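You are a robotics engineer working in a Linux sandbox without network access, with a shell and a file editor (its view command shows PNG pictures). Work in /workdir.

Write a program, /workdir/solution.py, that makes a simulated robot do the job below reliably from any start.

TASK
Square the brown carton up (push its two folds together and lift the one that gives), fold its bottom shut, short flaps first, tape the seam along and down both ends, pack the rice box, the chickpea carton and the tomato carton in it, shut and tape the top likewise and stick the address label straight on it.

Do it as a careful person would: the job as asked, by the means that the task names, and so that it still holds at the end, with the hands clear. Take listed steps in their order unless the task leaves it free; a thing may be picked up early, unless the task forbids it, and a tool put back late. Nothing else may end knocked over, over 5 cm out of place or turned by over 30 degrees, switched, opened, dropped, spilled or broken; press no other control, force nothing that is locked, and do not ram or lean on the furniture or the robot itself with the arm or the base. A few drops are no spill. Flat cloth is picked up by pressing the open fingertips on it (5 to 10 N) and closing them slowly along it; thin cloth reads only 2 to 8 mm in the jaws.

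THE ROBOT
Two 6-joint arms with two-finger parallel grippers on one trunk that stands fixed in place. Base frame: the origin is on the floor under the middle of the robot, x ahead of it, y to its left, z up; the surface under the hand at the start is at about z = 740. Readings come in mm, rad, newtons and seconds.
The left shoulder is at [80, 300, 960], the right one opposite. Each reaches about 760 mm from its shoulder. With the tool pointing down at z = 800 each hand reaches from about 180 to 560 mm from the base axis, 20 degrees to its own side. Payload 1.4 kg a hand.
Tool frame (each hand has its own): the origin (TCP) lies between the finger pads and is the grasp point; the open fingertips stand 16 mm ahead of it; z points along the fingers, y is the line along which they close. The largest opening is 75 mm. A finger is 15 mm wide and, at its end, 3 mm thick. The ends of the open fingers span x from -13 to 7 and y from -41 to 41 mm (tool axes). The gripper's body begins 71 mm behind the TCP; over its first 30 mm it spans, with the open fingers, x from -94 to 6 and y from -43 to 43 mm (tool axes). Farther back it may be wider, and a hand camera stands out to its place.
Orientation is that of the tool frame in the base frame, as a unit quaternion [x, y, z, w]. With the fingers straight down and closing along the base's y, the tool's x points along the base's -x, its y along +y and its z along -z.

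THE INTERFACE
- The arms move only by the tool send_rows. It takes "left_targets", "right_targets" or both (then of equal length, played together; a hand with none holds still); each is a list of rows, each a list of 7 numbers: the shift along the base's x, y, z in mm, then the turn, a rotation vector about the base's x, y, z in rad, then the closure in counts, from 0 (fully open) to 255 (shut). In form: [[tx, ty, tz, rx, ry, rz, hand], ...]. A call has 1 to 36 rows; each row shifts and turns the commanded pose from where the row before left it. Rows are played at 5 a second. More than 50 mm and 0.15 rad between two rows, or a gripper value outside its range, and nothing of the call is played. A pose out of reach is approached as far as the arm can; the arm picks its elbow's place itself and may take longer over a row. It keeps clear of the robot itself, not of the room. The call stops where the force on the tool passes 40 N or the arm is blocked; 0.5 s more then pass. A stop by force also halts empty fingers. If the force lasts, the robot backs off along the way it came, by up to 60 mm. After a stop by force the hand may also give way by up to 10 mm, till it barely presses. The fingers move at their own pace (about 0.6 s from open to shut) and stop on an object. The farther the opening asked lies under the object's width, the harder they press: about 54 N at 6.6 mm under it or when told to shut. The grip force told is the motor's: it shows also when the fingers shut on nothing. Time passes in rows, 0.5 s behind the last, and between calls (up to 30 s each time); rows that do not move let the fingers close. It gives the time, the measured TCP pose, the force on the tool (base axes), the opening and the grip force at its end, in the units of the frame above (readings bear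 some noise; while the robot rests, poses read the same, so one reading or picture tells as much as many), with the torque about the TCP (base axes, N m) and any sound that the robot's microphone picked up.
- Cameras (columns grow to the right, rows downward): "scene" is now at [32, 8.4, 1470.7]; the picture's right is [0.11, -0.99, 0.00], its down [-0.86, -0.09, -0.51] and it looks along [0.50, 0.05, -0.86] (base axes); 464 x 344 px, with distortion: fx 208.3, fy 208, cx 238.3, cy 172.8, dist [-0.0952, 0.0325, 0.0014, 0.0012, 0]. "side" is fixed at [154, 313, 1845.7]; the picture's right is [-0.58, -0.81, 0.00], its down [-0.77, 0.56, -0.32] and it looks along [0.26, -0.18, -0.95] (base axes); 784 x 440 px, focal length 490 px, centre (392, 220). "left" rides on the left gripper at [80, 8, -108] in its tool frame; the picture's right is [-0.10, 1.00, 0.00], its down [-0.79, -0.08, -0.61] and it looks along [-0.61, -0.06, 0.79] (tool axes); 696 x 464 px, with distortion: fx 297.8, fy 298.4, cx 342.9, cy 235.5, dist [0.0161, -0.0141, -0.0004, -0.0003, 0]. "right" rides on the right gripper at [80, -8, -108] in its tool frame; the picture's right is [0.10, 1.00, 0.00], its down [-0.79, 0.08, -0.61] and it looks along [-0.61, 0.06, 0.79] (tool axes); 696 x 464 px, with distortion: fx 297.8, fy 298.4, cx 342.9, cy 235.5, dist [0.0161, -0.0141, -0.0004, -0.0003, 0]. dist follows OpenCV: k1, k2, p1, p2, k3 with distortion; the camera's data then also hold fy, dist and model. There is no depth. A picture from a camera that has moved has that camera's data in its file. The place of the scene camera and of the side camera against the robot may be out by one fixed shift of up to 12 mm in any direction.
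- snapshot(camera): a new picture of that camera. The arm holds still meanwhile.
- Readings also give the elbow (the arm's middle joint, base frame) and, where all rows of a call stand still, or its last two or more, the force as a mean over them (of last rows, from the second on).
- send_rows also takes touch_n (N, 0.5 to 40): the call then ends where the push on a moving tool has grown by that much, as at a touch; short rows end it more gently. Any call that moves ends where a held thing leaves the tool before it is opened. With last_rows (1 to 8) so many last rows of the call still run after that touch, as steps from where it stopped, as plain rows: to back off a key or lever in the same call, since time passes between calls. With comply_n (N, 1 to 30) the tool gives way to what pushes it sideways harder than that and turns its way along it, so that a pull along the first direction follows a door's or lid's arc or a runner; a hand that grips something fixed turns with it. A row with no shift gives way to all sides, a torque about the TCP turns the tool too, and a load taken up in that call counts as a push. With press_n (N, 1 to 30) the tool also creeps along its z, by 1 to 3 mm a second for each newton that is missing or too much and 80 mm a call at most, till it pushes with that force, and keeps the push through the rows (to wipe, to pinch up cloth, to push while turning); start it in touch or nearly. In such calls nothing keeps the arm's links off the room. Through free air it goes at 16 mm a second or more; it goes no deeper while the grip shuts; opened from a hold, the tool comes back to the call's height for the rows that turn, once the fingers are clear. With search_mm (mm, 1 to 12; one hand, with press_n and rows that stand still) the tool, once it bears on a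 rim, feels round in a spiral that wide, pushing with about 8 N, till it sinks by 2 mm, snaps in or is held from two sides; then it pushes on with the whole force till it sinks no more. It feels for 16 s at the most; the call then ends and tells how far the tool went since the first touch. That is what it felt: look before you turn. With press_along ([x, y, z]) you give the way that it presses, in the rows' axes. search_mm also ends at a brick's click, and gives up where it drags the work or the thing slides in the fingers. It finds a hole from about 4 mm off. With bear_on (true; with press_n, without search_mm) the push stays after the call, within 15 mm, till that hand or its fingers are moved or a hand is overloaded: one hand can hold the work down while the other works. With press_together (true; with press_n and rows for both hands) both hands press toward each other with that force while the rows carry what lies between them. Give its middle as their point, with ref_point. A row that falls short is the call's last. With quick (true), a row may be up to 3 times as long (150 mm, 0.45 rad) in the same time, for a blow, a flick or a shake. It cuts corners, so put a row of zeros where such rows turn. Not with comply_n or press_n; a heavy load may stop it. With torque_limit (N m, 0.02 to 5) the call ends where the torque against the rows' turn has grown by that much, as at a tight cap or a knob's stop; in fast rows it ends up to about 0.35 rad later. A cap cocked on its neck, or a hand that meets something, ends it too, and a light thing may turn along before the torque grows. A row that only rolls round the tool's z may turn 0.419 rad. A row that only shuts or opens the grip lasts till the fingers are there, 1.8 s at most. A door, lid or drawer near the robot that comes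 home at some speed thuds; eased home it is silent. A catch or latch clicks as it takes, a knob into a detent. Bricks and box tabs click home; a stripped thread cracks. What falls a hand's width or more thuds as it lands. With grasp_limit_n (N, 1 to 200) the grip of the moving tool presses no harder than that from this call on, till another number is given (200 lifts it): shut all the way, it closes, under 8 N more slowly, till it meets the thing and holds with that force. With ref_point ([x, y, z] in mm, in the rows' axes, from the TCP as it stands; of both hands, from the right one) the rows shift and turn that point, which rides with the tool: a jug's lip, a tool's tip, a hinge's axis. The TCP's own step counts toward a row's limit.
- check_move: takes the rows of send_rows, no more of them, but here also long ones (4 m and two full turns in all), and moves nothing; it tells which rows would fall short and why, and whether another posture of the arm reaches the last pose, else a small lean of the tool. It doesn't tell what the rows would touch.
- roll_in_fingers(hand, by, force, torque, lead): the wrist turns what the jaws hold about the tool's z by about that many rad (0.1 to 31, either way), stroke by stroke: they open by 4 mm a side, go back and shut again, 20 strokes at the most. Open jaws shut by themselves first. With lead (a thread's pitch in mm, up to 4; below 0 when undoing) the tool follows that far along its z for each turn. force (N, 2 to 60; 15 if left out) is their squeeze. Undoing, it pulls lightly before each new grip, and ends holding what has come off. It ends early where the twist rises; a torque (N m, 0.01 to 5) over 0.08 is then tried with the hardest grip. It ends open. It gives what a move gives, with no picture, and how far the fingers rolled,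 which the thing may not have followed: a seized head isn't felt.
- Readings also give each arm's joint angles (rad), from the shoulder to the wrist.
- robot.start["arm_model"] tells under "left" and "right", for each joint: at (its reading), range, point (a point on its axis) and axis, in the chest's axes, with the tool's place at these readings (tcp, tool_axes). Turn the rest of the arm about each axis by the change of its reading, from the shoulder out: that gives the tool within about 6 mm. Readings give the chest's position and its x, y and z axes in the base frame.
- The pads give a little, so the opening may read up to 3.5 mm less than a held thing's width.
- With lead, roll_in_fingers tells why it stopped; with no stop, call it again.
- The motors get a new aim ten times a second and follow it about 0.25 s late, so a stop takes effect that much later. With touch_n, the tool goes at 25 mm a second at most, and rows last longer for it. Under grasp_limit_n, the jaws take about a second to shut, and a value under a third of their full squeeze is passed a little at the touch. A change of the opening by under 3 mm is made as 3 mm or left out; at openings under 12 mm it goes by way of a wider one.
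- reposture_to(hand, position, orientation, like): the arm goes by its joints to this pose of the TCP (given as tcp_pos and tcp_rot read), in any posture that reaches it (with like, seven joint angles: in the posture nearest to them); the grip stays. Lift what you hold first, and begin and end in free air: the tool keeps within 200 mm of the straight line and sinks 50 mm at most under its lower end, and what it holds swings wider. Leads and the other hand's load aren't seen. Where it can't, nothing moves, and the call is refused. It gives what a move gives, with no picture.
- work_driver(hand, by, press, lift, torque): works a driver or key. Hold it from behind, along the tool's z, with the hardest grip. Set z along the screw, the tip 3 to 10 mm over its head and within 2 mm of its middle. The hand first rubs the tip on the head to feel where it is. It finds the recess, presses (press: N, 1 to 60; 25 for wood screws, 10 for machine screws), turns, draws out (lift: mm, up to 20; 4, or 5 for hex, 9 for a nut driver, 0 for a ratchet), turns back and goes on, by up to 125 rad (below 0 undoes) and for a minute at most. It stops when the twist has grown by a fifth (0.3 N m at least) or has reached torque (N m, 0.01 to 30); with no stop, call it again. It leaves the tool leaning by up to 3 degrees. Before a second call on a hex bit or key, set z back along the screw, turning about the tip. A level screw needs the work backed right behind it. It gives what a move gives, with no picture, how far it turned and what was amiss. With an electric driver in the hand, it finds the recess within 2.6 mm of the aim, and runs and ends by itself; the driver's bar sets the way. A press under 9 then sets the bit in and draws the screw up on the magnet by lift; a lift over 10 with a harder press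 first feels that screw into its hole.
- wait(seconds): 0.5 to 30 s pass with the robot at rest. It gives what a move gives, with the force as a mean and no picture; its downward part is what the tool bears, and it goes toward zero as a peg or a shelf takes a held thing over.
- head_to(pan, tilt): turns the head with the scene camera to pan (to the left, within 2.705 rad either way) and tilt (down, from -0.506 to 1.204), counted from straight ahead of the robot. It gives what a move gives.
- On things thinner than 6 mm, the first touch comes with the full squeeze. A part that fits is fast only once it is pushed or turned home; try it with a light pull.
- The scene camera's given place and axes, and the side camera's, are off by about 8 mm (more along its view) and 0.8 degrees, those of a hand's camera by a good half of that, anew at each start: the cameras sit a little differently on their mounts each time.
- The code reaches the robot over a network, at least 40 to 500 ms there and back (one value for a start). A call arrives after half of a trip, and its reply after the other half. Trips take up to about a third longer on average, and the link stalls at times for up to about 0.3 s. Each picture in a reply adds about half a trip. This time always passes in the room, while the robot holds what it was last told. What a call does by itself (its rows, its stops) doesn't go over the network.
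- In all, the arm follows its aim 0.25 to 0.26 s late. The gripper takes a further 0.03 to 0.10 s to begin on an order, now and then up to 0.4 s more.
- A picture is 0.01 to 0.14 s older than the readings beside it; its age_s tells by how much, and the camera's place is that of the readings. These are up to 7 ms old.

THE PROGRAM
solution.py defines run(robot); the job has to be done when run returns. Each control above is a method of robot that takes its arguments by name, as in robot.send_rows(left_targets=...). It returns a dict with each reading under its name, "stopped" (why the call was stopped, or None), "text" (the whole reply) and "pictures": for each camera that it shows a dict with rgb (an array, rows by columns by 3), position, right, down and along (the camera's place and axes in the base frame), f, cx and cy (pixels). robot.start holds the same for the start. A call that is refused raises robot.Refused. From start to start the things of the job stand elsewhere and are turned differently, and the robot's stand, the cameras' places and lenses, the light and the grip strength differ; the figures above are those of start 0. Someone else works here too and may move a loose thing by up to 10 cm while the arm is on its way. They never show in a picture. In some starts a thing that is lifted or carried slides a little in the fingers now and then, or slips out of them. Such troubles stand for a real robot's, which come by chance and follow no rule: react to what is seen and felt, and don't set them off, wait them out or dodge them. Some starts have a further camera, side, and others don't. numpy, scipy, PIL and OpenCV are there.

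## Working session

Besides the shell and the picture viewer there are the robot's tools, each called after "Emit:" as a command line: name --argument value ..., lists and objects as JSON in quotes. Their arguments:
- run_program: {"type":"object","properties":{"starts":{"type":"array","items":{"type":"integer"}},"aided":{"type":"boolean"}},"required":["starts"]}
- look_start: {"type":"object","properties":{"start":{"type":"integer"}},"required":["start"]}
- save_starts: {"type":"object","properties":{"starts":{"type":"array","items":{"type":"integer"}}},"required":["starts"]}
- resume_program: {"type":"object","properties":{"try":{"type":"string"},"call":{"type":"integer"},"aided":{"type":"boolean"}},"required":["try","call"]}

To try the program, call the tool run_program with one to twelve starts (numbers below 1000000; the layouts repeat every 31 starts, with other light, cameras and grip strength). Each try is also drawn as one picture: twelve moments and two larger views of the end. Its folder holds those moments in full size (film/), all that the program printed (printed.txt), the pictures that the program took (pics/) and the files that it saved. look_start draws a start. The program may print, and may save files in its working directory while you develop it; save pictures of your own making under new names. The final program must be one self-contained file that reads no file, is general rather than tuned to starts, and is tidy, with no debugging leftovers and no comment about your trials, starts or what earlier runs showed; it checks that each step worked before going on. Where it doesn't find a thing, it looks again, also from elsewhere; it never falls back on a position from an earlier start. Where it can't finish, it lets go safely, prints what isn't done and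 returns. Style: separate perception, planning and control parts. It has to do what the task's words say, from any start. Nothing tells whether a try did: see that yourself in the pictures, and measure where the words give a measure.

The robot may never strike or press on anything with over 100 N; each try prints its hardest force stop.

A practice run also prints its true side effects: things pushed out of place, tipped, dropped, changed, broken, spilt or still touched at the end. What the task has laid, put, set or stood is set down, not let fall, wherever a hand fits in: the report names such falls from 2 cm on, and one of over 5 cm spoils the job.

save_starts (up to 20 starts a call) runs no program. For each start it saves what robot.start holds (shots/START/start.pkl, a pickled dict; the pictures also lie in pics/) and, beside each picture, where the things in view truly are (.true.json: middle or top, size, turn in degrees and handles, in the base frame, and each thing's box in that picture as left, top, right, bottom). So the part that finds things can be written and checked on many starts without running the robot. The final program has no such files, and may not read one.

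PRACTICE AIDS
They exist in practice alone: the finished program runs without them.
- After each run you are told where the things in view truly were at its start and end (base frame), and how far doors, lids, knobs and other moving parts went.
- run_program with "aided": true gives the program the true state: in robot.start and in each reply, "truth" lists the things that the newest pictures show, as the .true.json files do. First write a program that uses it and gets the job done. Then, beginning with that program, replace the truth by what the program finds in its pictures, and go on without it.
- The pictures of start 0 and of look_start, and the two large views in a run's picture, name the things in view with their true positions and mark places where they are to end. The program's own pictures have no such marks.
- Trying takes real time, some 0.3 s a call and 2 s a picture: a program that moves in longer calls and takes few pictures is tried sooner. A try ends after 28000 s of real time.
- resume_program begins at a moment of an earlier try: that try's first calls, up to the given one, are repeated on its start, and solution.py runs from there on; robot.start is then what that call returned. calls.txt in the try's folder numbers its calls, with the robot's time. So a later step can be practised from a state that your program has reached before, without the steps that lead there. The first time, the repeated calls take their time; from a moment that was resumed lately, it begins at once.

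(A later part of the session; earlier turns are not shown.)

```bash
cd /workdir; cat src/14_eyes.py
```

```text
# ---------------------------------------------------------------- perception: finding the things

# The cameras are checked on the robot itself: on its top, and on the end of a finger (tool frame, y from its pad).
PLATFORM = Box((45, 0, 892), (224, 816, 0)).corners()[::2]
FINGER_END = np.array([(5.4, 0, 16), (-2.7, 0, 16), (5.4, 2.6, 16), (-26, 0, -10), (6, 7.6, -10), (6, 0, -10)])
HEAD = vec(30, 0, 1470)
COLOUR_OF = {RICE: "orange", CHICKPEA: "yellow", TOMATO: "red"}
STRIPE = 9.0  # an item's face is pale along one edge


def appearance(name, pose, size):
    """Pairs of a colour and the solids that show it, each hiding those before it; the last is the sharpest."""
    def box(centre, measures):
        return Box(centre, measures).moved(pose).corners()

    if name == GUN:
        centre, axes = compose(pose, (GUN_PARTS[1].centre, np.eye(3)))
        hub = [disc(centre + 26 * axes[:, 2], 37, axes)] if axes[:, 2] @ (HEAD - centre) > 0 else []
        return [("orange", [disc(centre, ROLL_RADIUS, axes, 48)]), ("red", [box((-89, -16.7, 0), (128, 23, 34))] + hub)]
    if name == FEEDER:
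        return [("dark", [box((0, 26, -39), (106, 108, 72))]), ("white", [box((0, 0, 0), LABEL + (0,))[::2]])]
    return [(COLOUR_OF[name], [box((0, 0, 0), size)])]


def layers_of(name, pose, size, evidence):
    """The same with the evidence for each colour; an item also has to stand out from what is around it."""
    layers = [(evidence[colour], solids) for colour, solids in appearance(name, pose, size)]
    if name in ITEMS:
        return [(-layers[0][0], [Box((0, 0, 0), size + vec(44, 44, 0)).moved(pose).corners()])] + layers
    return layers


def evidence_for(name, colours, rim):
    if name in ITEMS:
        return {COLOUR_OF[name]: colours.filled(COLOUR_OF[name], rim, rim)}
    if name == FEEDER:
        return {"dark": colours["dark"], "white": colours.filled("white", rim + 3)}
    return {colour: colours.filled(colour, 3) for colour in ("orange", "red")}


def placed(x):
    """A pose from x, y, heading and height, and from two tilts if they are given."""
    return vec(x[0], x[1], x[3]), turn(EZ, x[2]) @ pose_of([0, 0, 0, *x[4:], 0, 0, 0])[1]


def parameters(pose):
    return vec(pose[0][0], pose[0][1], heading(pose[1][:, 0]), pose[0][2])


class Eyes:
    """Looks with the head's camera and the hands' ones, and tells the room what it finds."""
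    TILT = 1.1

    def __init__(self, hands, room):
        self.hands, self.room = hands, room
        self.mounts, self.greys, self.pan = {}, {}, None
        self.brown = None  # where the scene camera sees the carton's colour without the carton

    def scene(self, pan=0.0, sheen=0):
        if pan != self.pan:
            self.hands.robot.head_to(pan=pan, tilt=self.TILT)
            self.count()  # DEV
            self.pan = pan
        picture = self.hands.picture("scene")
        if "scene" not in self.mounts:
            self.check_head(View(picture, 1.0))
        view = View(picture, 1.0, self.mounts["scene"])
        return view, Colours(view, view.covered(self.arms(), 10), self.greys["scene"], sheen)

    def hand_view(self, hand, sheen=0):
        view = View(self.hands.picture(hand), 0.6, self.mounts[hand])
        return view, Colours(view, self.behind_fingers(view, hand), self.greys[hand], sheen)

    def behind_fingers(self, view, hand):
        return view.covered(self.hands.spheres(hand)[:2 * len(FINGER) + 12], 1)

    def arms(self):
        """Spheres that fill both arms down to their feet."""
        feet = [np.append(ARM[hand].base + EZ * height, 45) for hand in HANDS for height in (-40, 70)]
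        return np.vstack([whole_arm(hand, self.hands.spheres(hand)) for hand in HANDS] + feet)

    # ---- the first look

    def survey(self):
        self.mounts.pop("scene", None)
        view, colours = self.scene()
        self.room.edge = self.table_edge(view, colours)
        self.room.carton = self.flat_carton(view, colours)
        self.room.poses.clear()
        for name in (GUN, FEEDER, *ITEMS):
            self.find(name, (view, colours))
        things = self.room.carton.solids() + [solid for name in self.room.poses for solid in self.solids(name)]
        before_table = view.on_level(view.pixels(), TABLE)[..., 0] < self.room.edge + 6
        brown = (colours["card"] > -0.2) & colours.known & (cv2.dilate(view.mask(things), np.ones((9, 9))) == 0)
        self.brown = before_table | (cv2.dilate(brown.astype(np.uint8), np.ones((3, 3))) > 0)

    def check_head(self, view):
        warm, hidden = view.rgb @ vec(1.5, 0, -1), view.covered(self.arms(), 0) | ~view.inside
        evidence = (1.7 - warm / np.median(warm[~hidden & (view.mask([PLATFORM]) > 0)])) * ~hidden
        self.calibrate("scene", view, hidden, evidence, [PLATFORM], (7, 7, 10, 0.6, 0.6, 0.6))

    def check_hand(self, hand):
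        view, (p, R) = View(self.hands.picture(hand), 0.6), self.hands.pose(hand)
        ends = [(FINGER_END + EY * self.hands.opening(hand) / 2) * vec(1, side, 1) @ R.T + p for side in (1, -1)]
        self.calibrate(hand, view, self.behind_fingers(view, hand) | ~view.inside, -1.2 * np.log(view.rgb.sum(2) + 20),
                       ends, (4, 4, 5, 0.45, 0.45, 0.45))

    def calibrate(self, camera, view, hidden, evidence, solids, leeway):
        """Finds how a camera sits on its mount, and how it shows the grey table."""
        def shown(error):
            p, R = compose(compose(view.told, inverse(pose_of(error))), inverse(view.told))
            return [solid @ R.T + p for solid in solids]

        mount, found = snap(view, evidence.astype(np.float32), shown, np.zeros(6), leeway, 13)
        print('   mount', camera, mount, round(found, 2))  # DEV
        pixels = view.rgb[(view.mask([Box((520, 0, TABLE), (300, 900, 0)).corners()]) > 0) & ~hidden]
        warm = (pixels[:, 0] - pixels[:, 2]) / (pixels[:, 0] + pixels[:, 2] + 10)
        pixels = pixels[warm < np.percentile(warm, 10) + 0.08]
        self.greys[camera] = np.median(pixels[pixels[:, 1] > 0.7 * np.median(pixels[:, 1])], 0)
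        self.mounts[camera] = mount if found > 0.25 else np.zeros(6)

    @staticmethod
    def table_edge(view, colours):
        share = np.mean(view.sample(colours["grey"], grid((206, -400, TABLE), 2 * EX, 4 * EY, 140, 200)) > 0, 1)
        return 206.0 + 2 * np.argmax(np.minimum(share[:-12], share[12:]) > 0.15)

    def flat_carton(self, view, colours):
        card, grey = colours["card"], colours["grey"]

        def look(x):
            carton = Carton(x[:2], x[2], flat=True)
            return [(grey, [Box(carton.box.centre, 2 * carton.box.half + (50, 50, 0), x[2]).corners()]), (card, carton.solids())]

        _, mean, x = search(view, look, [(450, 80, psi) for psi in range(50, 135, 8)], 70)
        x, found = snap(view, card, lambda x: look(x)[1][1], x, (20, 20, 5), 7)
        print('   flat carton', x, round(mean, 2), round(found, 2))  # DEV
        if mean < 0.4 or found < 0.35:
            raise Failure("the flat carton is not to be seen")
        return Carton(x[:2], x[2], flat=True)

    # ---- loose things

    def solids(self, name):
        return [solid for _, solids in appearance(name, self.room.poses[name], self.room.sizes.get(name)) for solid in solids]

    def on_table(self, name, sight=None, sheen=0):
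        """Looks for a thing all over the table; the head turns if it does not show straight ahead."""
        aside = 0.6 * SIDE[HAND_FOR.get(name, "left")]
        far_out = name in self.room.poses and abs(self.room.poses[name][0][1]) > 660
        pans = (aside, 0.0, -aside) if far_out else (0.0, aside, -aside)
        return any(self.locate(name, *(sight if sight and not pan else self.scene(pan, sheen))) for pan in pans)

    def find(self, name, sight=None):
        if not (self.on_table(name, sight) or name in ITEMS and self.on_table(name, sheen=12)):
            raise Failure("the %s is not to be seen" % name)

    def sighting(self, name, view, colours, posture=(np.zeros(3), np.eye(3))):
        """Where a thing shows best on the table in a posture: the evidence for it, whether it is plain, and its pose."""
        room, size = self.room, self.room.sizes.get(name)
        height = TABLE + (GUN_HEIGHT if name == GUN else FEEDER_HEIGHT if name == FEEDER else size[2] / 2)
        others = [solid for other in room.poses if other != name and (name == GUN or other not in ITEMS) for solid in self.solids(other)]
        free = (view.mask(others + (room.carton.solids() if room.carton_in_way else [])) == 0) \
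            & (np.abs(view.on_level(view.pixels(), height)[..., 0] - room.edge - 230) < 330)
        evidence = {colour: image * free for colour, image in evidence_for(name, colours, 2).items()}

        def look(x):
            return layers_of(name, compose(placed(x), posture), size, evidence)

        turns = range(-175, 180 if name == GUN else 0, 10)
        x = search(view, look, [(450, y, yaw, height) for y in (-450, 0, 450) for yaw in turns], 90)[2]
        score, mean, x = search(view, look, [x + vec(0, 0, yaw, 0) for yaw in range(-12, 13, 3)], 6)
        x, _ = snap(view, look(x)[-1][0], lambda x: look(x)[-1][1], x, (10, 10, 4, 0.01), 3)
        coloured = slide(view, look(x)[-1:], 0)[1]
        self.told(name, x, mean, coloured, score)  # DEV
        corners = np.vstack([solid for _, solids in look(x)[-2 + (name in ITEMS):] for solid in solids])
        plain = mean >= {GUN: 0.3, FEEDER: 0.45}.get(name, 0.55) and coloured >= 0.05 and view.shows(corners)
        if name in ITEMS and name in room.poses:
            before = heading(room.poses[name][1][:, 1]) - 90
            x[2] = before + wrap(x[2] - before, 180)
        return score, plain, compose(placed(x), posture)

    def locate(self, name, view, colours):
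        _, plain, pose = self.sighting(name, view, colours)
        if plain:
            self.room.poses[name] = pose
        return plain

    def on_edge(self, name):
        """Whether a thing that fell may stand on an edge or an end; an item that stands can look like one that lies."""
        sight = self.scene(0.3 * SIDE[HAND_FOR[name]])
        lying = self.sighting(name, *sight)[0]
        score, plain, pose = max((self.sighting(name, *sight, posture) for posture in self.room.postures(name)), key=lambda s: s[0])
        stands = plain and score > lying * (0.9 if name in ITEMS else 1.0)
        if stands:
            self.room.poses[name] = pose
        return stands

    def close_up(self, hand, name, within, sheen):
        """A thing's pose as the hand's readings would have it, or None if it is not so near to where it was thought to be."""
        view, colours = self.hand_view(hand, sheen * (name in ITEMS))
        size, evidence, guess = self.room.sizes.get(name), evidence_for(name, colours, 10), parameters(self.room.poses[name])
        heights, leeway = (range(-21, 22, 7), (8, 2.5, 2.5)) if name == GUN else ((0,), (6, 1.5, 1.5))
        _, mean, x = search(view, lambda x: layers_of(name, placed(x), size, evidence),
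                            [guess + vec(0, 0, yaw, height) for yaw in (-12, -6, 0, 6, 12) for height in heights], 40)
        if name in ITEMS:
            size, evidence = size - STRIPE * EY, {COLOUR_OF[name]: colours.filled(COLOUR_OF[name], 5)}
        evidence = layers_of(name, placed(x), size, evidence)[-1][0]

        def solids(x):
            return appearance(name, placed(x), size)[-1][1]

        x, found = snap(view, evidence, solids, np.append(x, (0, 0)), (12, 12, 6, *leeway), 15)
        p, R = placed(x)
        if name in ITEMS:
            bands = [np.median(view.sample(view.rgb[..., 1], grid(p + R @ (size * vec(-0.3, side / 2, 0.5)), R[:, 0] * 2,
                                                                  R[:, 1] * side, 30, 19)), 0) for side in (1, -1)]
            pale = [np.mean(band[1:6]) - np.mean(band[12:]) for band in bands]
            p = p + R[:, 1] * STRIPE / 2 * np.sign(pale[0] - pale[1])
        self.told(name, np.concatenate([p[:2], x[2:]]), mean, found)  # DEV
        if found < 0.3 or mean + found < 0.8 or np.linalg.norm(x[:2] - guess[:2]) > within:
            return None
        return p, turn(EZ, x[2])

    def label_close_up(self, guess):
        """The same for the label on its feeder, which lies level: a tilt that it shows is one of the hand."""
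        view, colours = self.hand_view("left")
        evidence, guess = evidence_for(FEEDER, colours, 0), parameters(guess)
        x = search(view, lambda x: layers_of(FEEDER, placed(x), None, evidence),
                   [guess + vec(0, 0, 0, height) for height in range(-28, 29, 7)], 40)[2]
        x, found = snap(view, evidence["white"], lambda x: appearance(FEEDER, placed(x), None)[-1][1],
                        np.append(x, (0, 0)), (12, 12, 4, 10, 2.5, 2.5), 7)
        self.told(FEEDER, x, found)  # DEV
        if found < 0.55 or np.linalg.norm(x[:2] - guess[:2]) > 35:
            return None
        (p, R), level, tip = placed(x), turn(EZ, x[2]), self.hands.tip("left")
        return tip + level @ R.T @ (p - tip), level

    def share(self, hand, colour, solid):
        """How much of a solid shows a colour, and not in deep shade, to a hand's camera."""
        view, colours = self.hand_view(hand)
        mask = view.mask([solid])
        return np.sum((colours.filled(colour, 5) > 0) * (colours["dark"] < -0.3) * mask) / max(mask.sum(), 1)

    # ---- the carton

    def card(self, view, colours):
        things = view.mask([solid for name in self.room.poses for solid in self.solids(name)])
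        return colours["card"] * (~self.brown & (things == 0))

    def fit_carton(self, view, evidence, carton, reach=45, again=2):
        """The carton where it shows best near its expected place: the evidence for it, whether it is plain, and the carton."""
        def at(x):
            return carton.but(xy=x[:2], psi=x[2], skew=x[3])

        def solids(x):
            return at(x).solids()

        skews = (0,) if not carton.limp else (8, 22) if carton.tip == 0 else (-12, 0, 12)
        guesses = [(*carton.centre[:2], carton.psi + yaw * bool(reach), skew) for yaw in (0, -9, 9, -20, 20) for skew in skews]
        x = search(view, lambda x: [(evidence, solids(x))], guesses, reach)[2]
        x, found = snap(view, evidence, solids, x, (10, 10, 4, 15), 6)
        score, mean, _ = slide(view, [(evidence, solids(x))], 0)
        self.told_carton(at(x), x, score, mean, found)  # DEV
        if abs(x[2] - carton.psi) > 14 and again:
            return self.fit_carton(view, evidence, at(x), reach, again - 1)
        return score, mean > 0.45 and found > 0.35, at(x)

    def face(self, view, corner, along, across):
        """A strip of a face of the carton: how bright it is, and how much warmer its middle is than its sides."""
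        r, _, b = np.moveaxis(view.sample(view.rgb, grid(corner, along / 54, across / 40, 55, 41)) / self.greys["scene"], -1, 0)
        warm = (r - b) / (r + b + 0.08)
        return np.median(r[:, :12]), warm[:, 17:24].mean(1) - np.median(warm[:, [0, 1, 39, 40]])

    def right_way_up(self, view, c):
        """An open top is dark, and the tape shows on the face where it is."""
        if c.flat or c.short:
            return True
        depth, corner = np.ptp(c.box.corners() @ c.ahead), c.box.centre * vec(1, 1, 0) - c.left * 80 + EZ * c.box.corners()[:, 2].max()
        light, top = self.face(view, corner - c.ahead * 65, c.left * 160, c.ahead * 130)
        near = self.face(view, corner - c.ahead * depth / 2 - EZ * 25, c.left * 160, -EZ * 127)[1]
        print('     faces', c.tip, round(light, 2), round(np.median(top), 2), round(np.median(near), 2))  # DEV
        return (light < 0.96) == c.open and (c.tip % 180 or (np.median(near) > 0.13) == (c.tip == 360)) and \
            (np.median(top) > 0.13) == ((c.tip, c.shut) in ((90, 1), (270, 2)))

    def find_carton(self, *states):
        """Finds the carton in the likeliest of these states. Gives the number of that one, or None if it does not show."""
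        view, colours = self.scene()
        evidence = self.card(view, colours)
        for reach in (45, 130):
            fits = [self.fit_carton(view, evidence, state, reach) for state in states or [self.room.carton]]
            best = int(np.argmax([score * (1 + (len(fits) > 1 and self.right_way_up(view, c))) for score, _, c in fits]))
            if fits[best][1]:
                self.room.carton = fits[best][2]
                return best
        return None

    def carton_moved(self):
        """Whether the carton, which the arms may hide in part, is clearly elsewhere than it was seen before."""
        view, colours = self.scene()
        evidence, before = self.card(view, colours), self.room.carton
        there = self.fit_carton(view, evidence, before, 0)
        score, _, now = self.fit_carton(view, evidence, before)
        return now.distance(before) > 14 and (score > there[0] + 0.05 * abs(score) or there[1] and there[2].distance(before) > 14)

    def find_roller(self, carton, centre):
        """How far along the seam and ahead of it the gun's roller is, by the black end that it turns to the camera."""
        view = self.scene()[0]

        def arc(radius, angles):
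            return [(carton.left * np.sin(a) - EZ * np.cos(a)) * radius - carton.ahead * 25 for a in np.radians(angles)]

        places = grid(centre - carton.left * 24 - carton.ahead * 30, carton.left * 1.5, carton.ahead * 1.5, 33, 41)
        light = np.log(view.rgb[..., 0] + 8)
        black, beside = ([view.sample(light, places + d) for d in points] for points in (
            arc(6, (-70, -25, 25, 70)), arc(21, (-60, -30, 0, 30, 60))))
        contrast = cv2.GaussianBlur(np.mean(beside, 0) - np.mean(black, 0), (5, 5), 0) * (1 - 0.25 * np.linspace(-1, 1, 41) ** 2)
        best = np.unravel_index(np.argmax(contrast), contrast.shape)
        self.told_roller(carton, places[best], contrast[best])  # DEV
        return carton.offsets(places[best])[:2] if contrast[best] > 0.5 else None

    def taped_share(self):
        """How much of the upper seam has tape on both its sides."""
        view, c = self.scene()[0], self.room.carton
        share = np.mean(self.face(view, c.point(-108, -60, c.rim), c.left * 216, c.ahead * 120)[1] > 0.13)
        print('   taped', round(share, 2))  # DEV
        return share

    def find_label(self):
        """The label's offsets on the carton's top and its angle to the seam, or None if it is not there."""
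        view, colours = self.scene()
        c, white = self.room.carton, colours.filled("white", 5)

        def solids(x):
            return appearance(FEEDER, placed([*x, c.rim]), None)[-1][1]

        white = np.where(view.mask(c.solids()) > 0, white, -1).astype(np.float32)
        _, mean, x = search(view, lambda x: [(white, solids(x))], [(*c.centre[:2], c.psi + yaw) for yaw in range(0, 180, 10)], 30)
        x, _ = snap(view, white, solids, x, (10, 10, 6), 3)
        found = np.append(c.offsets(np.append(x[:2], 0))[:2], wrap(x[2] - c.psi - 90, 180))
        print('   label', found, round(mean, 2))  # DEV
        return found if mean > 0.4 else None
```

```bash
cd /workdir; cat src/30_job.py
```

```text
# ---------------------------------------------------------------- control: the steps of the job

class Job:
    """Each step looks first at what is there, so that it can be tried again."""

    def __init__(self, robot):
        self.room = Room()
        self.hands = Hands(robot, self.room)
        self.eyes = Eyes(self.hands, self.room)
        self.holding = {}  # hand: the thing's name, the grasp and where the hand took the thing
        self.packing = {}  # the grasp and the pitch of each item that has been on its way into the carton
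        self.gun_home = None  # where the head saw the gun at first, and where the hand took it
        self.workplace = self.turning = None

    def steps(self):
        return [("find the things", self.survey),
                ("make room", self.make_room),
                ("square the carton", self.square),
                ("stand it bottom up", self.stand),
                ("fold the short bottom flaps", self.fold_short),
                ("fold the long bottom flaps", self.fold_long),
                ("tape the bottom", self.tape),
                ("turn the carton over", self.turn_over),
                ("spread the short top flaps", self.spread),
                *[("pack the " + name, lambda name=name: self.pack(name)) for name in ITEMS],
                ("shut the top", self.shut_top),
                ("tape the top", self.tape),
                ("stick the label on", self.label)]

    def persist(self, step, tries=3):
        """Tries a step again where it fails; a slip counts as half a try."""
        while True:
            try:
                return step()
            except (Failure, self.hands.robot.Refused) as failure:
                print('!!!', repr(failure))  # DEV
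                tries -= 0.5 if isinstance(failure, Dropped) else 1
                if tries <= 0:
                    raise
                self.let_go()

    def let_go(self):
        """Puts back what the hands hold, takes them away, and looks for what fell from them and for the carton."""
        H = self.hands
        for hand in HANDS:
            p, R = H.pose(hand)
            if np.linalg.norm(p - REST[hand][0]) > 30:
                H.go(hand, (p - R[:, 2] * 20 + EZ * 35, R), speed=80)
                H.settle(hand)
        for hand in HANDS:
            if len(H.held[hand]):
                with contextlib.suppress(Dropped):
                    self.put(hand, self.holding[hand][2])
        self.rest(*HANDS)
        if self.workplace:
            self.eyes.find_carton()
        while self.holding:
            name, _, self.room.poses[name] = self.holding.popitem()[1]
            self.lay_down(name)

    def rest(self, *hands):
        for hand in hands:
            if np.linalg.norm(self.hands.pose(hand)[0] - REST[hand][0]) > 30:
                self.hands.settle(hand)
                self.hands.move(hand, REST[hand])

    def survey(self):
        for hand in HANDS:
            if hand not in self.eyes.mounts:
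                self.eyes.check_hand(hand)
        self.rest(*HANDS)
        self.eyes.survey()

    # ---- things in one hand

    def reach_for(self, name, planner):
        """Brings the hand over a thing, looking twice on the way. Gives the plan and the tool's pose for the grasp."""
        H, hand = self.hands, HAND_FOR[name]
        H.set_opening(hand, 60 if name == GUN else 75)
        for within, sheen in ((35, 0), (50, 0), (50, 60)):
            plan = planner().checked()
            H.move(hand, drawn_back(compose(self.room.poses[name], plan.grasp), 75))
            seen = self.eyes.close_up(hand, name, within, sheen)
            if seen is not None:
                H.go(hand, drawn_back(compose(seen, plan.grasp), 48), speed=120, rest=1)
                H.settle(hand)
                seen = self.eyes.close_up(hand, name, within, sheen)
            if seen is not None:
                return plan, compose(seen, plan.grasp)
            self.rest(hand)
            self.eyes.find(name)
        raise Failure("the %s is not under the hand" % name)

    def pick(self, name, planner):
        """Takes a thing by the grasp of a plan, which is made anew if the thing is not where it was. Gives the plan."""
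        H, room, hand = self.hands, self.room, HAND_FOR[name]
        plan, tool = self.reach_for(name, planner)
        H.go(hand, drawn_back(tool, 35), speed=80, rest=1)
        if name == GUN:
            tool = self.over_table(hand, tool)
        reached = H.go(hand, tool, speed=80, rest=1)
        width = H.grip(hand, 0, rest=4, grasp_limit_n=200 if name == GUN else 45) if reached else 0
        if name in ITEMS and abs(width + 1 - room.sizes[name][2]) < 5:
            room.lay_on_side(name)
        elif abs(width + 1 - 2 * room.parts(name)[0].half[1]) < 7:
            (p, R), seen = inverse(plan.grasp), room.poses.pop(name)
            self.holding[hand] = name, plan.grasp, compose(tool, (p, R))
            if name == GUN and self.gun_home is None:
                self.gun_home = seen, self.holding[hand][2]
            H.load(hand, room.spheres(name, (p, R)), [(EZ * GUN_WEIGHT, p + R @ GUN_MASS_CENTRE) if name == GUN else (EZ * 2.5, p)])
            H.go(hand, raised(tool, 70), speed=120)
            return plan
        H.grip(hand, 75)
        H.go(hand, raised(tool, 75))
        raise Failure("the %s is not in the fingers as it should be" % name)

    def over_table(self, hand, tool):
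        """Feels for the table on both sides of the gun's handle; gives the grasp with the fingertips just over it."""
        H = self.hands
        H.go(hand, drawn_back(tool, -30), touch_n=6)
        higher = H.pose(hand)[0][2] + 6 - tool[0][2]
        print('   table felt', round(higher, 1))  # DEV
        return drawn_back(tool, higher) if higher < 28 else tool

    def set_down(self, hand, tool, opening):
        """Lowers what the hand holds till it rests, and opens."""
        H = self.hands
        H.go(hand, raised(tool, 12), speed=120, rest=1)
        H.settle(hand)
        H.go(hand, raised(tool, -22), touch_n=4)
        print('   rests', H.pose(hand)[0][2] - tool[0][2])  # DEV
        H.load(hand)
        H.set_opening(hand, opening)
        H.go(hand, H.pose(hand), rest=3)
        del self.holding[hand]

    def put(self, hand, place):
        H, (name, grasp, _) = self.hands, self.holding[hand]
        tool = compose(place, grasp)
        H.move(hand, raised(tool, 65))
        self.set_down(hand, tool, 60 if name == GUN else 75)
        self.room.poses[name] = place
        H.go(hand, raised(tool, 75), speed=150)
        H.settle(hand)

    def relocate(self, name, planner):
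        self.put(HAND_FOR[name], self.pick(name, planner).place)
        self.rest(HAND_FOR[name])
        self.eyes.find(name)

    def clear_away(self, name, keep_clear):
        room = self.room
        if clearance(keep_clear, [part.moved(room.poses[name]) for part in room.parts(name)]) < 12:
            if best_fitness(room, name, room.poses[name], grasps_of(room, name)) < 0.1:
                self.ready(name, grasps_of(room, name), keep_clear)
            self.relocate(name, lambda: Parking(room, name, working_grasps(room, name), keep_clear, for_now=True))

    def make_room(self):
        room = self.room
        self.workplace = fittest((Workplace(room, *place) for place in Workplace.PLACES), 0.5).checked()
        print('   workplace', np.append(self.workplace.flat.centre[:2], self.workplace.flat.psi))  # DEV
        keep_clear = self.workplace.keep_clear
        self.clear_away(CHICKPEA, keep_clear)
        self.clear_away(RICE, keep_clear)
        for_gun = Parking(room, GUN, [TAPING_GRASP], keep_clear)
        if for_gun.fit <= 0:
            for_gun = Parking(room.imagined(room.carton, TOMATO), GUN, [TAPING_GRASP], keep_clear, for_now=True).checked()
        with_gun = np.vstack([keep_clear, room.spheres(GUN, for_gun.place) + vec(0, 0, 0, 20)])
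        if Parking(room, TOMATO, [], with_gun, for_now=True).fit <= 0:
            self.clear_away(GUN, keep_clear)
        self.clear_away(TOMATO, with_gun)
        self.clear_away(GUN, keep_clear)

    def draw_near(self, name, wanted):
        """Slides a thing that lies out of a grasp's reach towards the arm."""
        H, hand = self.hands, HAND_FOR[name]
        plan = Fetching(self.room, name, wanted).checked()
        H.set_opening(hand, 0)
        H.move(hand, raised(plan.path[0], 50))
        level = self.touch_down(hand, plan.path[0])
        H.go(hand, pressed(raised(plan.path[0], level), plan.PUSH), speed=40, rest=1)
        H.go(hand, *[raised(pose, level) + ([(plan.pull, TIP)],) for pose in plan.path], speed=50, rest=1)
        p = H.pose(hand)[0]
        H.go(hand, (p + EZ * 10, plan.path[-1][1]), (p + EZ * 70, plan.path[-1][1]), speed=120)
        self.rest(hand)
        self.eyes.find(name)

    def lay_down(self, name):
        """Looks for a thing that fell, and tips it over if it stands."""
        H, hand = self.hands, HAND_FOR[name]
        for _ in range(2 if name == GUN else 1):
            plan = self.eyes.on_edge(name) and Toppling(self.room, name)
            print('   on edge', plan and plan.fit)  # DEV
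            if not plan or plan.fit <= 0:
                break
            H.set_opening(hand, 0)
            H.move(hand, raised(plan.path[0], 70))
            H.go(hand, plan.path[0], speed=80, rest=1)
            H.go(hand, *plan.path[1:], raised(plan.path[-1], 70), speed=60)
            self.rest(hand)
        self.eyes.on_table(name)

    def ready(self, name, wanted, keep_clear=Workplace.ZONE):
        """Looks for a thing and, if none of the wanted grasps can take it there, brings it where one can."""
        room = self.room
        self.eyes.find(name)
        for _ in range(4):
            if best_fitness(room, name, room.poses[name], wanted) > 0.15:
                return
            around = np.vstack([keep_clear, room.spheres(name, room.poses[name]) + vec(0, 0, 0, 45)])
            in_way = [other for other in HAND_FOR if other != name and other in room.poses and best_fitness(
                room.imagined(room.carton, other), name, room.poses[name], wanted) > 0.15]
            if Parking(room, name, wanted, keep_clear, for_now=True).fit > 0:
                self.relocate(name, lambda: Parking(room, name, wanted, keep_clear, for_now=True))
            elif in_way and Parking(room, in_way[0], [], around, for_now=True).fit > 0:
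                self.clear_away(in_way[0], around)
            else:
                self.draw_near(name, wanted)
        raise Failure("the %s cannot be taken" % name)

    def return_gun(self):
        room = self.room
        if self.gun_home is None:
            return
        seen, home = self.gun_home
        for shift in range(0, 200, 20):
            place = room.carton.but(xy=room.carton.centre + EY * shift, psi=90 if shift else room.carton.psi)
            if clearance(room.spheres(GUN, seen), place.parts()) > 35:
                break
        self.bring(place)
        self.rest(*HANDS)
        self.ready(GUN, [g for g in grasps_of(room, GUN) if grasp_fitness(room, GUN, home, g) > 0.1] or grasps_of(room, GUN))
        self.relocate(GUN, lambda: Moving(room, GUN, home))
        if np.linalg.norm(room.poses[GUN][0] - seen[0]) > 30:
            raise Failure("the tape gun is not back in its place")

    # ---- the carton

    def confirm(self, *states):
        """Finds the carton, with the arms out of the way if need be; it has to be in the first of these states."""
        if self.eyes.find_carton(*states) != 0:
            self.rest(*HANDS)
            found = self.eyes.find_carton(*states)
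            if found != 0:
                raise Failure("the carton is not to be seen" if found is None else "the carton has not followed")

    def approach(self, planner):
        """Takes the hands to where a plan for the carton begins; plans anew if the carton is not where it was."""
        H = self.hands
        for tried in range(3):
            plan = planner().checked()
            for hand, path in plan.paths.items():
                H.set_opening(hand, plan.opening)
                H.move(hand, path[0])
            if tried == 2 or not self.eyes.carton_moved():
                return plan
            self.rest(*HANDS)
            self.confirm()

    def touch_down(self, hand, pose):
        """Brings a fingertip down on what lies at that pose; gives how much higher its readings are there."""
        H = self.hands
        H.go(hand, raised(pose, 20), speed=120, rest=1)
        H.settle(hand)
        H.go(hand, raised(pose, -22), touch_n=4)
        return H.pose(hand)[0][2] - pose[0][2]

    def drag(self, goal):
        H = self.hands
        paths = self.approach(lambda: Dragging(self.room, goal)).paths
        level = {h: self.touch_down(h, paths[h][1]) for h in HANDS}
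        print('   level', level)  # DEV
        H.play({h: [pressed(raised(pose, level[h]), 6) for pose in paths[h][1:-1]] for h in HANDS}, speed=60, rest=1)
        H.play({h: paths[h][-1:] for h in HANDS}, speed=120)
        H.settle(*HANDS)
        self.confirm(between(self.room.carton, goal, 0.8))

    def square(self):
        H, room = self.hands, self.room
        if not room.carton.flat:
            return
        self.confirm()
        for _ in range(3):
            if room.carton.distance(self.workplace.flat) > 25:
                self.drag(self.workplace.flat)
        plan = self.approach(lambda: Squaring(room))
        left = plan.carton.left
        H.set_opening("right", 4)
        level = self.touch_down("left", plan.outside("left"))
        H.bear("left", raised(plan.outside("left"), level), 3)
        level = self.touch_down("right", plan.outside("right"))
        H.go("right", raised(plan.outside("right"), level + 2.5))
        H.shift("right", left * (2 * plan.OUTSIDE + 30), touch_n=4)
        drift = {h: H.tip(h) - plan.fold(h, 0) - left * SIDE[h] * 3 for h in HANDS}
        print('   drift', drift, level, 'span', H.span())  # DEV

        def squeeze(*steps, **options):
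            H.play({h: [plan.squeezing(h, drift[h], *step) for step in steps] for h in HANDS}, **options)
            print('   span %.1f of %.1f' % (H.span(), plan.span(steps[-1][0])))  # DEV
            if steps[-1][0] < 30 and H.span() < plan.span(steps[-1][0]) - 18:
                raise Failure("a fingertip slipped over its fold")

        for steps in (((0, 0), (0, 5)), ((2, 8), (6, 11)), ((12, 15), (18, 19))):
            squeeze(*steps, speed=15, rest=1)
        squeeze((20, 6), (30, 5), (45, 5), speed=70)
        squeeze((60, 4), (75, 4), (90, 4), speed=70)
        H.go("right", plan.bending(drift["right"], 90, 7), plan.bending(drift["right"], 104, 8), speed=30)
        p, R = H.pose("left")
        H.go("left", (p + EZ * 8, R), (p + left * 40 + EZ * 60, R), speed=120)
        opened = room.carton = plan.carton.but(flat=False, xy=plan.carton.centre + left * (drift["left"] @ left))
        self.rest("left")
        H.go("right", *[plan.bending(drift["right"], *step) for step in ((112, 7), (120, 6), (plan.BEYOND, 4))],
< truncated lines 315-463 >
...lling.PLACES, 0.6)
        paths = self.approach(lambda: Spreading(room)).paths
        H.play(paths, speed=90, rest=1)
        H.play({h: [raised(paths[h][-2], 20), raised(paths[h][-3], 70)] for h in HANDS}, speed=120)
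        H.settle(*HANDS)
        before, room.carton = room.carton, room.carton.but(short=Carton.SPREAD)
        self.rest(*HANDS)
        self.confirm(room.carton, before)

    def shut_top(self):
        if self.room.carton.long[0] == 0:
            self.fold_over_items()
        self.fold_long()

    def fold_over_items(self):
        """The items leave room to crease the left short flap only; the right one is held till a long flap covers it."""
        H, room = self.hands, self.room
        paths = self.approach(lambda: Creasing(room, np.linspace(-76, 85, 10), 28)).paths
        c = room.carton
        hold, deep = short_flap_path("right", c, [97], 28)[0], short_flap_path("left", c, (100, 118, 135, 152) + Creasing.HOME)
        plan = Folding(room.imagined(c.but(short=Carton.CREASED)), -1, 0, -25, hold).checked()
        H.play(paths, speed=90)
        H.go("right", hold, speed=50)
        H.bear("right", hold, 15)
        self.arrived("right", hold, "short")
        H.go("left", *deep, speed=70, rest=2)
        self.eyes.peek()  # DEV
        H.go("left", *deep[::-1], raised(short_flap_path("left", c, [60])[0], 70), speed=120)
        H.settle("left")
        room.carton = plan.carton
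        H.move("left", plan.paths["left"][0])
        H.go("left", plan.paths["left"][1], speed=70)
        H.play({"left": plan.arc[:4], "right": plan.against(H.goal["right"], 15)[:4]}, speed=70)
        self.eyes.peek()  # DEV
        H.go("right", hold, (hold[0] - hold[1][:, 2] * 140, hold[1]), speed=140)
        H.settle("right")
        H.go("left", *plan.arc[4:], speed=70)
        self.crease(plan)

    # ---- packing

    def pack(self, name):
        H, room, hand = self.hands, self.room, HAND_FOR[name]
        if name in self.packing and not self.eyes.on_table(name) and self.packed(name):
            return
        self.ready(name, working_grasps(room, name))
        self.confirm()
        if max(option[0] for option in Packing.options(room, name)) < 0.2:
            self.bring_for(Filling, Filling.PLACES, 0.6)
        self.packing[name] = self.pick(name, lambda: Packing(room, name)).choice
        way = Packing.way(room, name, *self.packing[name])
        H.move(hand, way[0])
        if self.eyes.carton_moved():
            raise Failure("the carton is no longer where it was")
        H.go(hand, *way[1:-1], speed=110)
        self.set_down(hand, way[-1], H.opening(hand) + 8)
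        H.go(hand, *way[-2:0:-1], speed=120)
        H.settle(hand)
        if not self.packed(name):
            raise Failure("the %s is not in the carton" % name)

    def packed(self, name):
        """Looks into the carton for an item."""
        hand, c = HAND_FOR[name], self.room.carton
        self.hands.move(hand, Packing.way(self.room, name, *self.packing[name])[1])
        share = self.eyes.share(hand, COLOUR_OF[name], c.inside().corners())
        print('   share', name, round(share, 3))  # DEV
        self.rest(hand)
        self.confirm()
        if share < 0.02 or self.room.carton.distance(c) > 40:
            return False
        self.room.poses.pop(name, None)
        return True

    # ---- tape and label

    def tape(self):
        H, room = self.hands, self.room
        if room.poses[GUN][0][0] > room.carton.centre[0] + 100:
            self.clear_away(GUN, np.vstack([Workplace.ZONE, Workplace.BEHIND]))
        self.bring_for(Taping, Taping.PLACES, 0.5)
        self.ready(GUN, [TAPING_GRASP])
        self.confirm()
        self.pick(GUN, lambda: Taking(room, GUN, TAPING_GRASP))
        strip = Strip(H, self.eyes, Taping(room).checked())
        strip.run()
        self.put("right", self.holding["right"][2])
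        self.rest("right")
        self.eyes.find(GUN)
        self.confirm(room.carton, room.carton.untaped())
        if self.eyes.taped_share() < 0.9:
            raise Failure("the tape does not cover the seam")

    def take_label(self, plan):
        H = self.hands
        H.set_opening("left", 26)
        H.move("left", plan.taking(self.room.poses[FEEDER], 45, 85))
        label = self.eyes.label_close_up(self.room.poses[FEEDER])
        if label is None:
            raise Failure("the label is not before the hand")
        H.go("left", plan.taking(label, 40, 50), speed=80, rest=1)
        H.settle("left")
        label = self.eyes.label_close_up(label) or label
        H.go("left", plan.taking(label, 30), speed=80, rest=1)
        H.settle("left")
        for back in (0, 5, 10):
            H.go("left", plan.taking(label, back), speed=50, rest=1)
            if H.grip("left", 0, grasp_limit_n=30) < 2:
                break
            H.grip("left", 26)
        else:
            H.go("left", plan.taking(label, 40), speed=80)
            raise Failure("the feeder is between the fingers")
        H.picture("left")  # DEV
        if not (H.go("left", plan.taking(label, back, 25), speed=30) and H.go("left", plan.taking(label, back, 90), speed=60)):
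            raise Dropped("the label has left the fingers")
        if self.eyes.share("left", "white", FEEDER_PARTS[1].moved(label).corners()) > 0.5:
            H.grip("left", 26)
            raise Failure("the label has not come off")

    def label(self):
        H, room = self.hands, self.room
        self.confirm()
        if self.eyes.find_label() is not None:
            return
        self.eyes.find(FEEDER)
        plan = Labelling(room).checked()
        self.take_label(plan)
        H.move("left", plan.laying(100))
        H.go("left", plan.laying(70, -13), speed=60, rest=1)
        H.settle("left")
        H.picture("scene")  # DEV
        H.go("left", *[plan.laying(z, -13 * min(z / 48, 1) ** 2) for z in (60, 45, 30, 15, 6)], speed=40)
        H.picture("scene")  # DEV
        H.set_opening("right", 0)
        H.move("right", raised(plan.pressing(-35, 0), 40))
        level = self.touch_down("right", plan.pressing(-35, 0))
        H.go("right", pressed(raised(plan.pressing(-35, 0), level), 5), speed=40)
        H.grip("left", 14)
        H.go("left", plan.laying(8, 30), speed=20)
        H.go("left", plan.laying(40, 80), speed=80)
        self.rest("left")
        H.picture("scene")  # DEV
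        for spot in ((-42, 22), (-42, -22), (0, -22), (0, 22), (42, 22), (42, -22)):
            H.shift("right", EZ * 22, speed=100)
            H.go("right", raised(plan.pressing(*spot), level + 12), speed=100)
            H.go("right", raised(plan.pressing(*spot), level - 12), touch_n=4)
            H.goal["right"] = H.pose("right")
        H.shift("right", EZ * 50, speed=100)
        self.rest("right")
        self.confirm()
        if self.eyes.find_label() is None:
            raise Failure("the label is not on the carton")


class Strip:
    """Lays one strip of tape with the gun that the right hand holds."""

    def __init__(self, hands, eyes, plan):
        self.hands, self.eyes, self.plan = hands, eyes, plan
        self.begun = False

    def run(self):
        H = self.hands
        self.begin()
        try:
            self.first_half()
            self.second_half()
        except Failure:
            H.play({hand: [H.pose(hand)] for hand in HANDS}, speed=80)
            self.free_left()
            H.settle("right")
            H.go("right", *self.plan.off(H.pose("right")), speed=120)
            H.settle("right")
            raise
        self.cut()

    def free_left(self):
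        """Lifts the left hand off the carton and takes it away."""
        H = self.hands
        if np.linalg.norm(H.pose("left")[0] - REST["left"][0]) > 30:
            H.go("left", H.goal["left"], raised(H.goal["left"], 45), speed=100)
            H.settle("left")
            H.move("left", REST["left"])

    def roll(self, *steps, **options):
        """Low on a wall the tape may part on the end of the other strip, which does no harm."""
        self.hands.go("right", *[self.plan.at(*step) for step in steps], **options)
        roller(self, self.plan)  # DEV
        if self.begun and steps[-1][1] > -35 and "snap" in self.hands.heard():
            raise Failure("the tape has parted")

    def steady(self, step):
        """Brings the free roller to a place, against the pull of the tape."""
        self.roll(step, speed=40, rest=1)
        self.hands.settle("right")
        self.roll(step, speed=40, rest=1)

    def miss(self, along, height):
        return self.plan.roller(self.hands.pose("right")) - vec(along, 0, height)

    def correct(self, axis, along, height):
        """Corrects the roller's readings on one axis by the place where it is known to touch; gives by how much."""
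        miss = self.miss(along, height)
        self.plan.offset[axis] += miss[axis]
        if abs(self.plan.offset[axis] - self.plan.USUAL_OFFSET[axis]) > 48 or np.linalg.norm(miss) > 42:
            raise Failure("the roller is not on the carton")
        return abs(miss[axis])

    def feel(self, axis, step):
        """Pushes the roller against the carton till it stays where it is expected."""
        for _ in range(3):
            self.roll(step, speed=30, rest=1)
            if self.correct(axis, *step[:2]) < 8:
                return
        raise Failure("the carton gives way to the roller")

    def line_up(self):
        """Corrects the roller's readings by where it is seen."""
        plan = self.plan
        roller = plan.roller(self.hands.pose("right"))
        seen = self.eyes.find_roller(plan.carton, plan.carton.point(*roller + EZ * plan.carton.rim))
        if seen is not None:
            plan.offset[:2] += roller[:2] - seen

    def begin(self):
        """Finds the roller's height on the table, holds the long flaps down and sets the roller in line with the seam."""
        H, plan = self.hands, self.plan
        H.move("right", plan.beside(60))
        H.go("right", plan.beside(18), speed=80, rest=1)
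        H.settle("right")
        H.go("right", plan.beside(-35), touch_n=4)
        plan.offset[2] += plan.roller(H.pose("right"))[2] - plan.roller(plan.beside(0))[2]
        roller(self, self.plan)  # DEV
        self.line_up()
        H.go("right", plan.beside(30), plan.at(-plan.WALL - 45, 10, plan.FIRST_NOSE), speed=100, rest=1)
        H.settle("right")
        H.set_opening("left", 75)
        H.move("left", plan.on_seam(80, 56))
        H.go("left", plan.on_seam(48, 47), *[pressed(plan.on_seam(z, tilt), force) for z, tilt, force in
                                             ((25, 42, 4), (2, 40, 10))], speed=50)
        H.bear("left", plan.on_seam(0, 40), 16)
        self.roll((-plan.WALL - 22, 0, plan.FIRST_NOSE), speed=80, rest=1)
        self.line_up()

    def lay(self, start, end, speed, slack=False):
        """Rolls on to the end. If the tape is not heard to run, the roller is set on anew at the start, and harder.
        slack: the tape may have been drawn out already."""
        back = unit(vec(*start[3])) * (-10, 10)
        for harder in (1.0, 1.3):
            if harder > 1:
                print('   NO RIP')  # DEV
                self.roll(*[(*np.add(step[:2], back), step[2]) for step in (end, start)], start[:3], speed=40)
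                self.roll((*start[:3], np.multiply(start[3], harder)), speed=30, rest=1)
            push = np.multiply(end[3], harder)
            self.roll((*end[:3], push), speed=speed, rest=1)
            sounds, short = self.hands.heard(), self.miss(*end[:2])[2]
            if end[1] < start[1] and short > 3:
                self.roll((end[0], end[1] - min(short, 20), end[2], push), speed=speed, rest=1)
                sounds += self.hands.heard()
            if "rip" in (sounds if self.begun else sounds.rpartition("snap")[2]):
                self.begun = True
                return
        if not slack:
            raise Failure("the tape does not run")

    def first_half(self):
        H, plan, r = self.hands, self.plan, ROLLER_RADIUS
        wall, tail, nose, corner = -plan.WALL, -plan.TAIL, plan.FIRST_NOSE, -Carton.END + 16
        self.roll((wall - 22, 0, nose), (wall - 22, tail, nose), speed=80, rest=1)
        self.roll((wall + 6, tail, nose), speed=30)
        self.feel(0, (wall, tail, nose, plan.RIGHT_WALL))
        self.lay((wall, tail, nose, plan.RIGHT_WALL), (wall, -12, nose, plan.RIGHT_WALL), 22)
        self.roll((wall, -6, nose, (4, 0)), (wall, -2, nose, (1, 0)), speed=30)
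        for height in (r + 12, r + 24):
            self.roll((wall - 2, height, nose), (corner + 5, height - 2, nose), speed=40, rest=1)
            if self.miss(corner, height)[0] > -9:
                break
        self.roll((corner + 5, r - 4, nose), speed=30, rest=1)
        self.feel(2, (corner, r, nose, plan.TOP))
        self.line_up()
        self.lay((corner, r, nose, plan.TOP), self.stop(0), 40)
        self.eyes.peek()  # DEV
        H.go("left", plan.on_seam(5, 40), plan.on_seam(60, 50), speed=100)
        H.settle("left")
        H.room.carton = plan.carton.taped()
        H.move("left", REST["left"])

    def stop(self, k):
        along, nose = self.plan.stops[k]
        return along, ROLLER_RADIUS, nose, self.plan.TOP

    def second_half(self):
        H, plan, r = self.hands, self.plan, ROLLER_RADIUS
        end, wall, level = Carton.END, plan.WALL, plan.level
        self.roll(self.stop(1), speed=60)
        for k in range(1, len(plan.stops)):
            if k > 1:
                self.lay(self.stop(k - 1), self.stop(k), 50)
            self.feel(2, self.stop(k))
            self.line_up()
        H.set_opening("left", 0)
        H.move("left", raised(plan.hold, 35))
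        H.go("left", plan.hold, pressed(plan.hold, 18), speed=50, rest=1)
        if self.miss(end, r)[0] < -11:
            self.roll((end - 7, r, level, plan.TOP), speed=30)
        self.roll((end - 4, r, level, (0, 1)), (wall + 10, r + 2, level - 3), speed=40)
        top, bottom = (wall, -19, level - 7, plan.LEFT_WALL), (wall, -plan.TAIL, level - 13, plan.LEFT_WALL)
        self.steady((wall + 12, *top[1:3]))
        H.play({"left": [plan.bracing(plan.hold)], "right": [plan.at(wall - 3, *top[1:3])]}, speed=30)
        self.feel(0, top)
        self.eyes.peek()  # DEV
        self.lay(top, bottom, 22, slack=True)
        self.eyes.peek()  # DEV
        H.play({"left": [pressed(plan.hold, 18)], "right": [plan.at(wall + 10, *bottom[1:3])]}, speed=40)
        self.free_left()

    def cut(self):
        """Drawn away from the wall, the tape parts at the blade."""
        wall, tail = self.plan.WALL, self.plan.TAIL
        self.hands.go("right", *[self.plan.at(*step) for step in (
            (wall + 20, -tail, 50), (wall + 60, 20 - tail, 35), (wall + 60, 70, 20))], speed=120)
        print('   cut:', self.hands.heard())  # DEV
        self.hands.settle("right")
```

```bash
cd /workdir; for s in 419 420 423 430; do echo == $s; cat runs/104_start$s/printed.txt | tail -5; ls runs/104_start$s/pics | tail -30 | tr '\n' ' '; echo; done; head -5 runs/104_start420/calls.txt
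```

```text
== 419
Not done: tape the bottom; turn the carton over; spread the short top flaps; pack the rice box; pack the chickpea carton; pack the tomato carton; shut the top; tape the top; stick the label on (matmul: Input operand 1 has a mismatch in its core dimension 0, with gufunc signature (n?,k),(k,m?)->(n?,m?) (size 24 is different from 8)).
195_scene.json 195_scene.png 196_scene.json 196_scene.png 198_right.json 198_right.png 200_right.json 200_right.png 210_scene.json 210_scene.png 212_scene.json 212_scene.png 214_scene.json 214_scene.png 216_scene.json 216_scene.png 225_scene.json 225_scene.png 227_right.json 227_right.png 229_right.json 229_right.png 242_scene.json 242_scene.png 244_right.json 244_right.png 246_right.json 246_right.png 259_scene.json 259_scene.png 
== 420
Not done: tape the bottom; turn the carton over; spread the short top flaps; pack the rice box; pack the chickpea carton; pack the tomato carton; shut the top; tape the top; stick the label on (no way found for fetching).
Not done: put the tape gun back (no way found for fetching).
262_scene.json 262_scene.png 264_scene.json 264_scene.png 268_scene.json 268_scene.png 276_scene.json 276_scene.png 279_scene.json 279_scene.png 280_scene.json 280_scene.png 281_scene.json 281_scene.png 282_scene.json 282_scene.png 283_scene.json 283_scene.png 284_scene.json 284_scene.png 285_scene.json 285_scene.png 286_scene.json 286_scene.png 287_scene.json 287_scene.png 288_scene.json 288_scene.png 289_scene.json 289_scene.png 
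== 423
Not done: tape the top; stick the label on (the tape gun is not to be seen).
Not done: put the tape gun back (the tape gun is not to be seen).
613_scene.json 613_scene.png 615_scene.json 615_scene.png 617_scene.json 617_scene.png 619_scene.json 619_scene.png 620_scene.json 620_scene.png 622_scene.json 622_scene.png 624_scene.json 624_scene.png 626_scene.json 626_scene.png 627_scene.json 627_scene.png 629_scene.json 629_scene.png 631_scene.json 631_scene.png 633_scene.json 633_scene.png 634_scene.json 634_scene.png 636_scene.json 636_scene.png 638_scene.json 638_scene.png 
== 430
Not done: tape the bottom; turn the carton over; spread the short top flaps; pack the rice box; pack the chickpea carton; pack the tomato carton; shut the top; tape the top; stick the label on (the tape gun is not to be seen).
Not done: put the tape gun back (the tape gun is not to be seen).
293_scene.json 293_scene.png 295_scene.json 295_scene.png 298_scene.json 298_scene.png 305_scene.json 305_scene.png 308_scene.json 308_scene.png 310_scene.json 310_scene.png 312_scene.json 312_scene.png 314_scene.json 314_scene.png 315_scene.json 315_scene.png 317_scene.json 317_scene.png 319_scene.json 319_scene.png 321_scene.json 321_scene.png 322_scene.json 322_scene.png 324_scene.json 324_scene.png 326_scene.json 326_scene.png 
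1 0.1 s snapshot
2 0.1 s snapshot
3 3.4 s send_rows
4 7.1 s send_rows
5 8.3 s head_to
```

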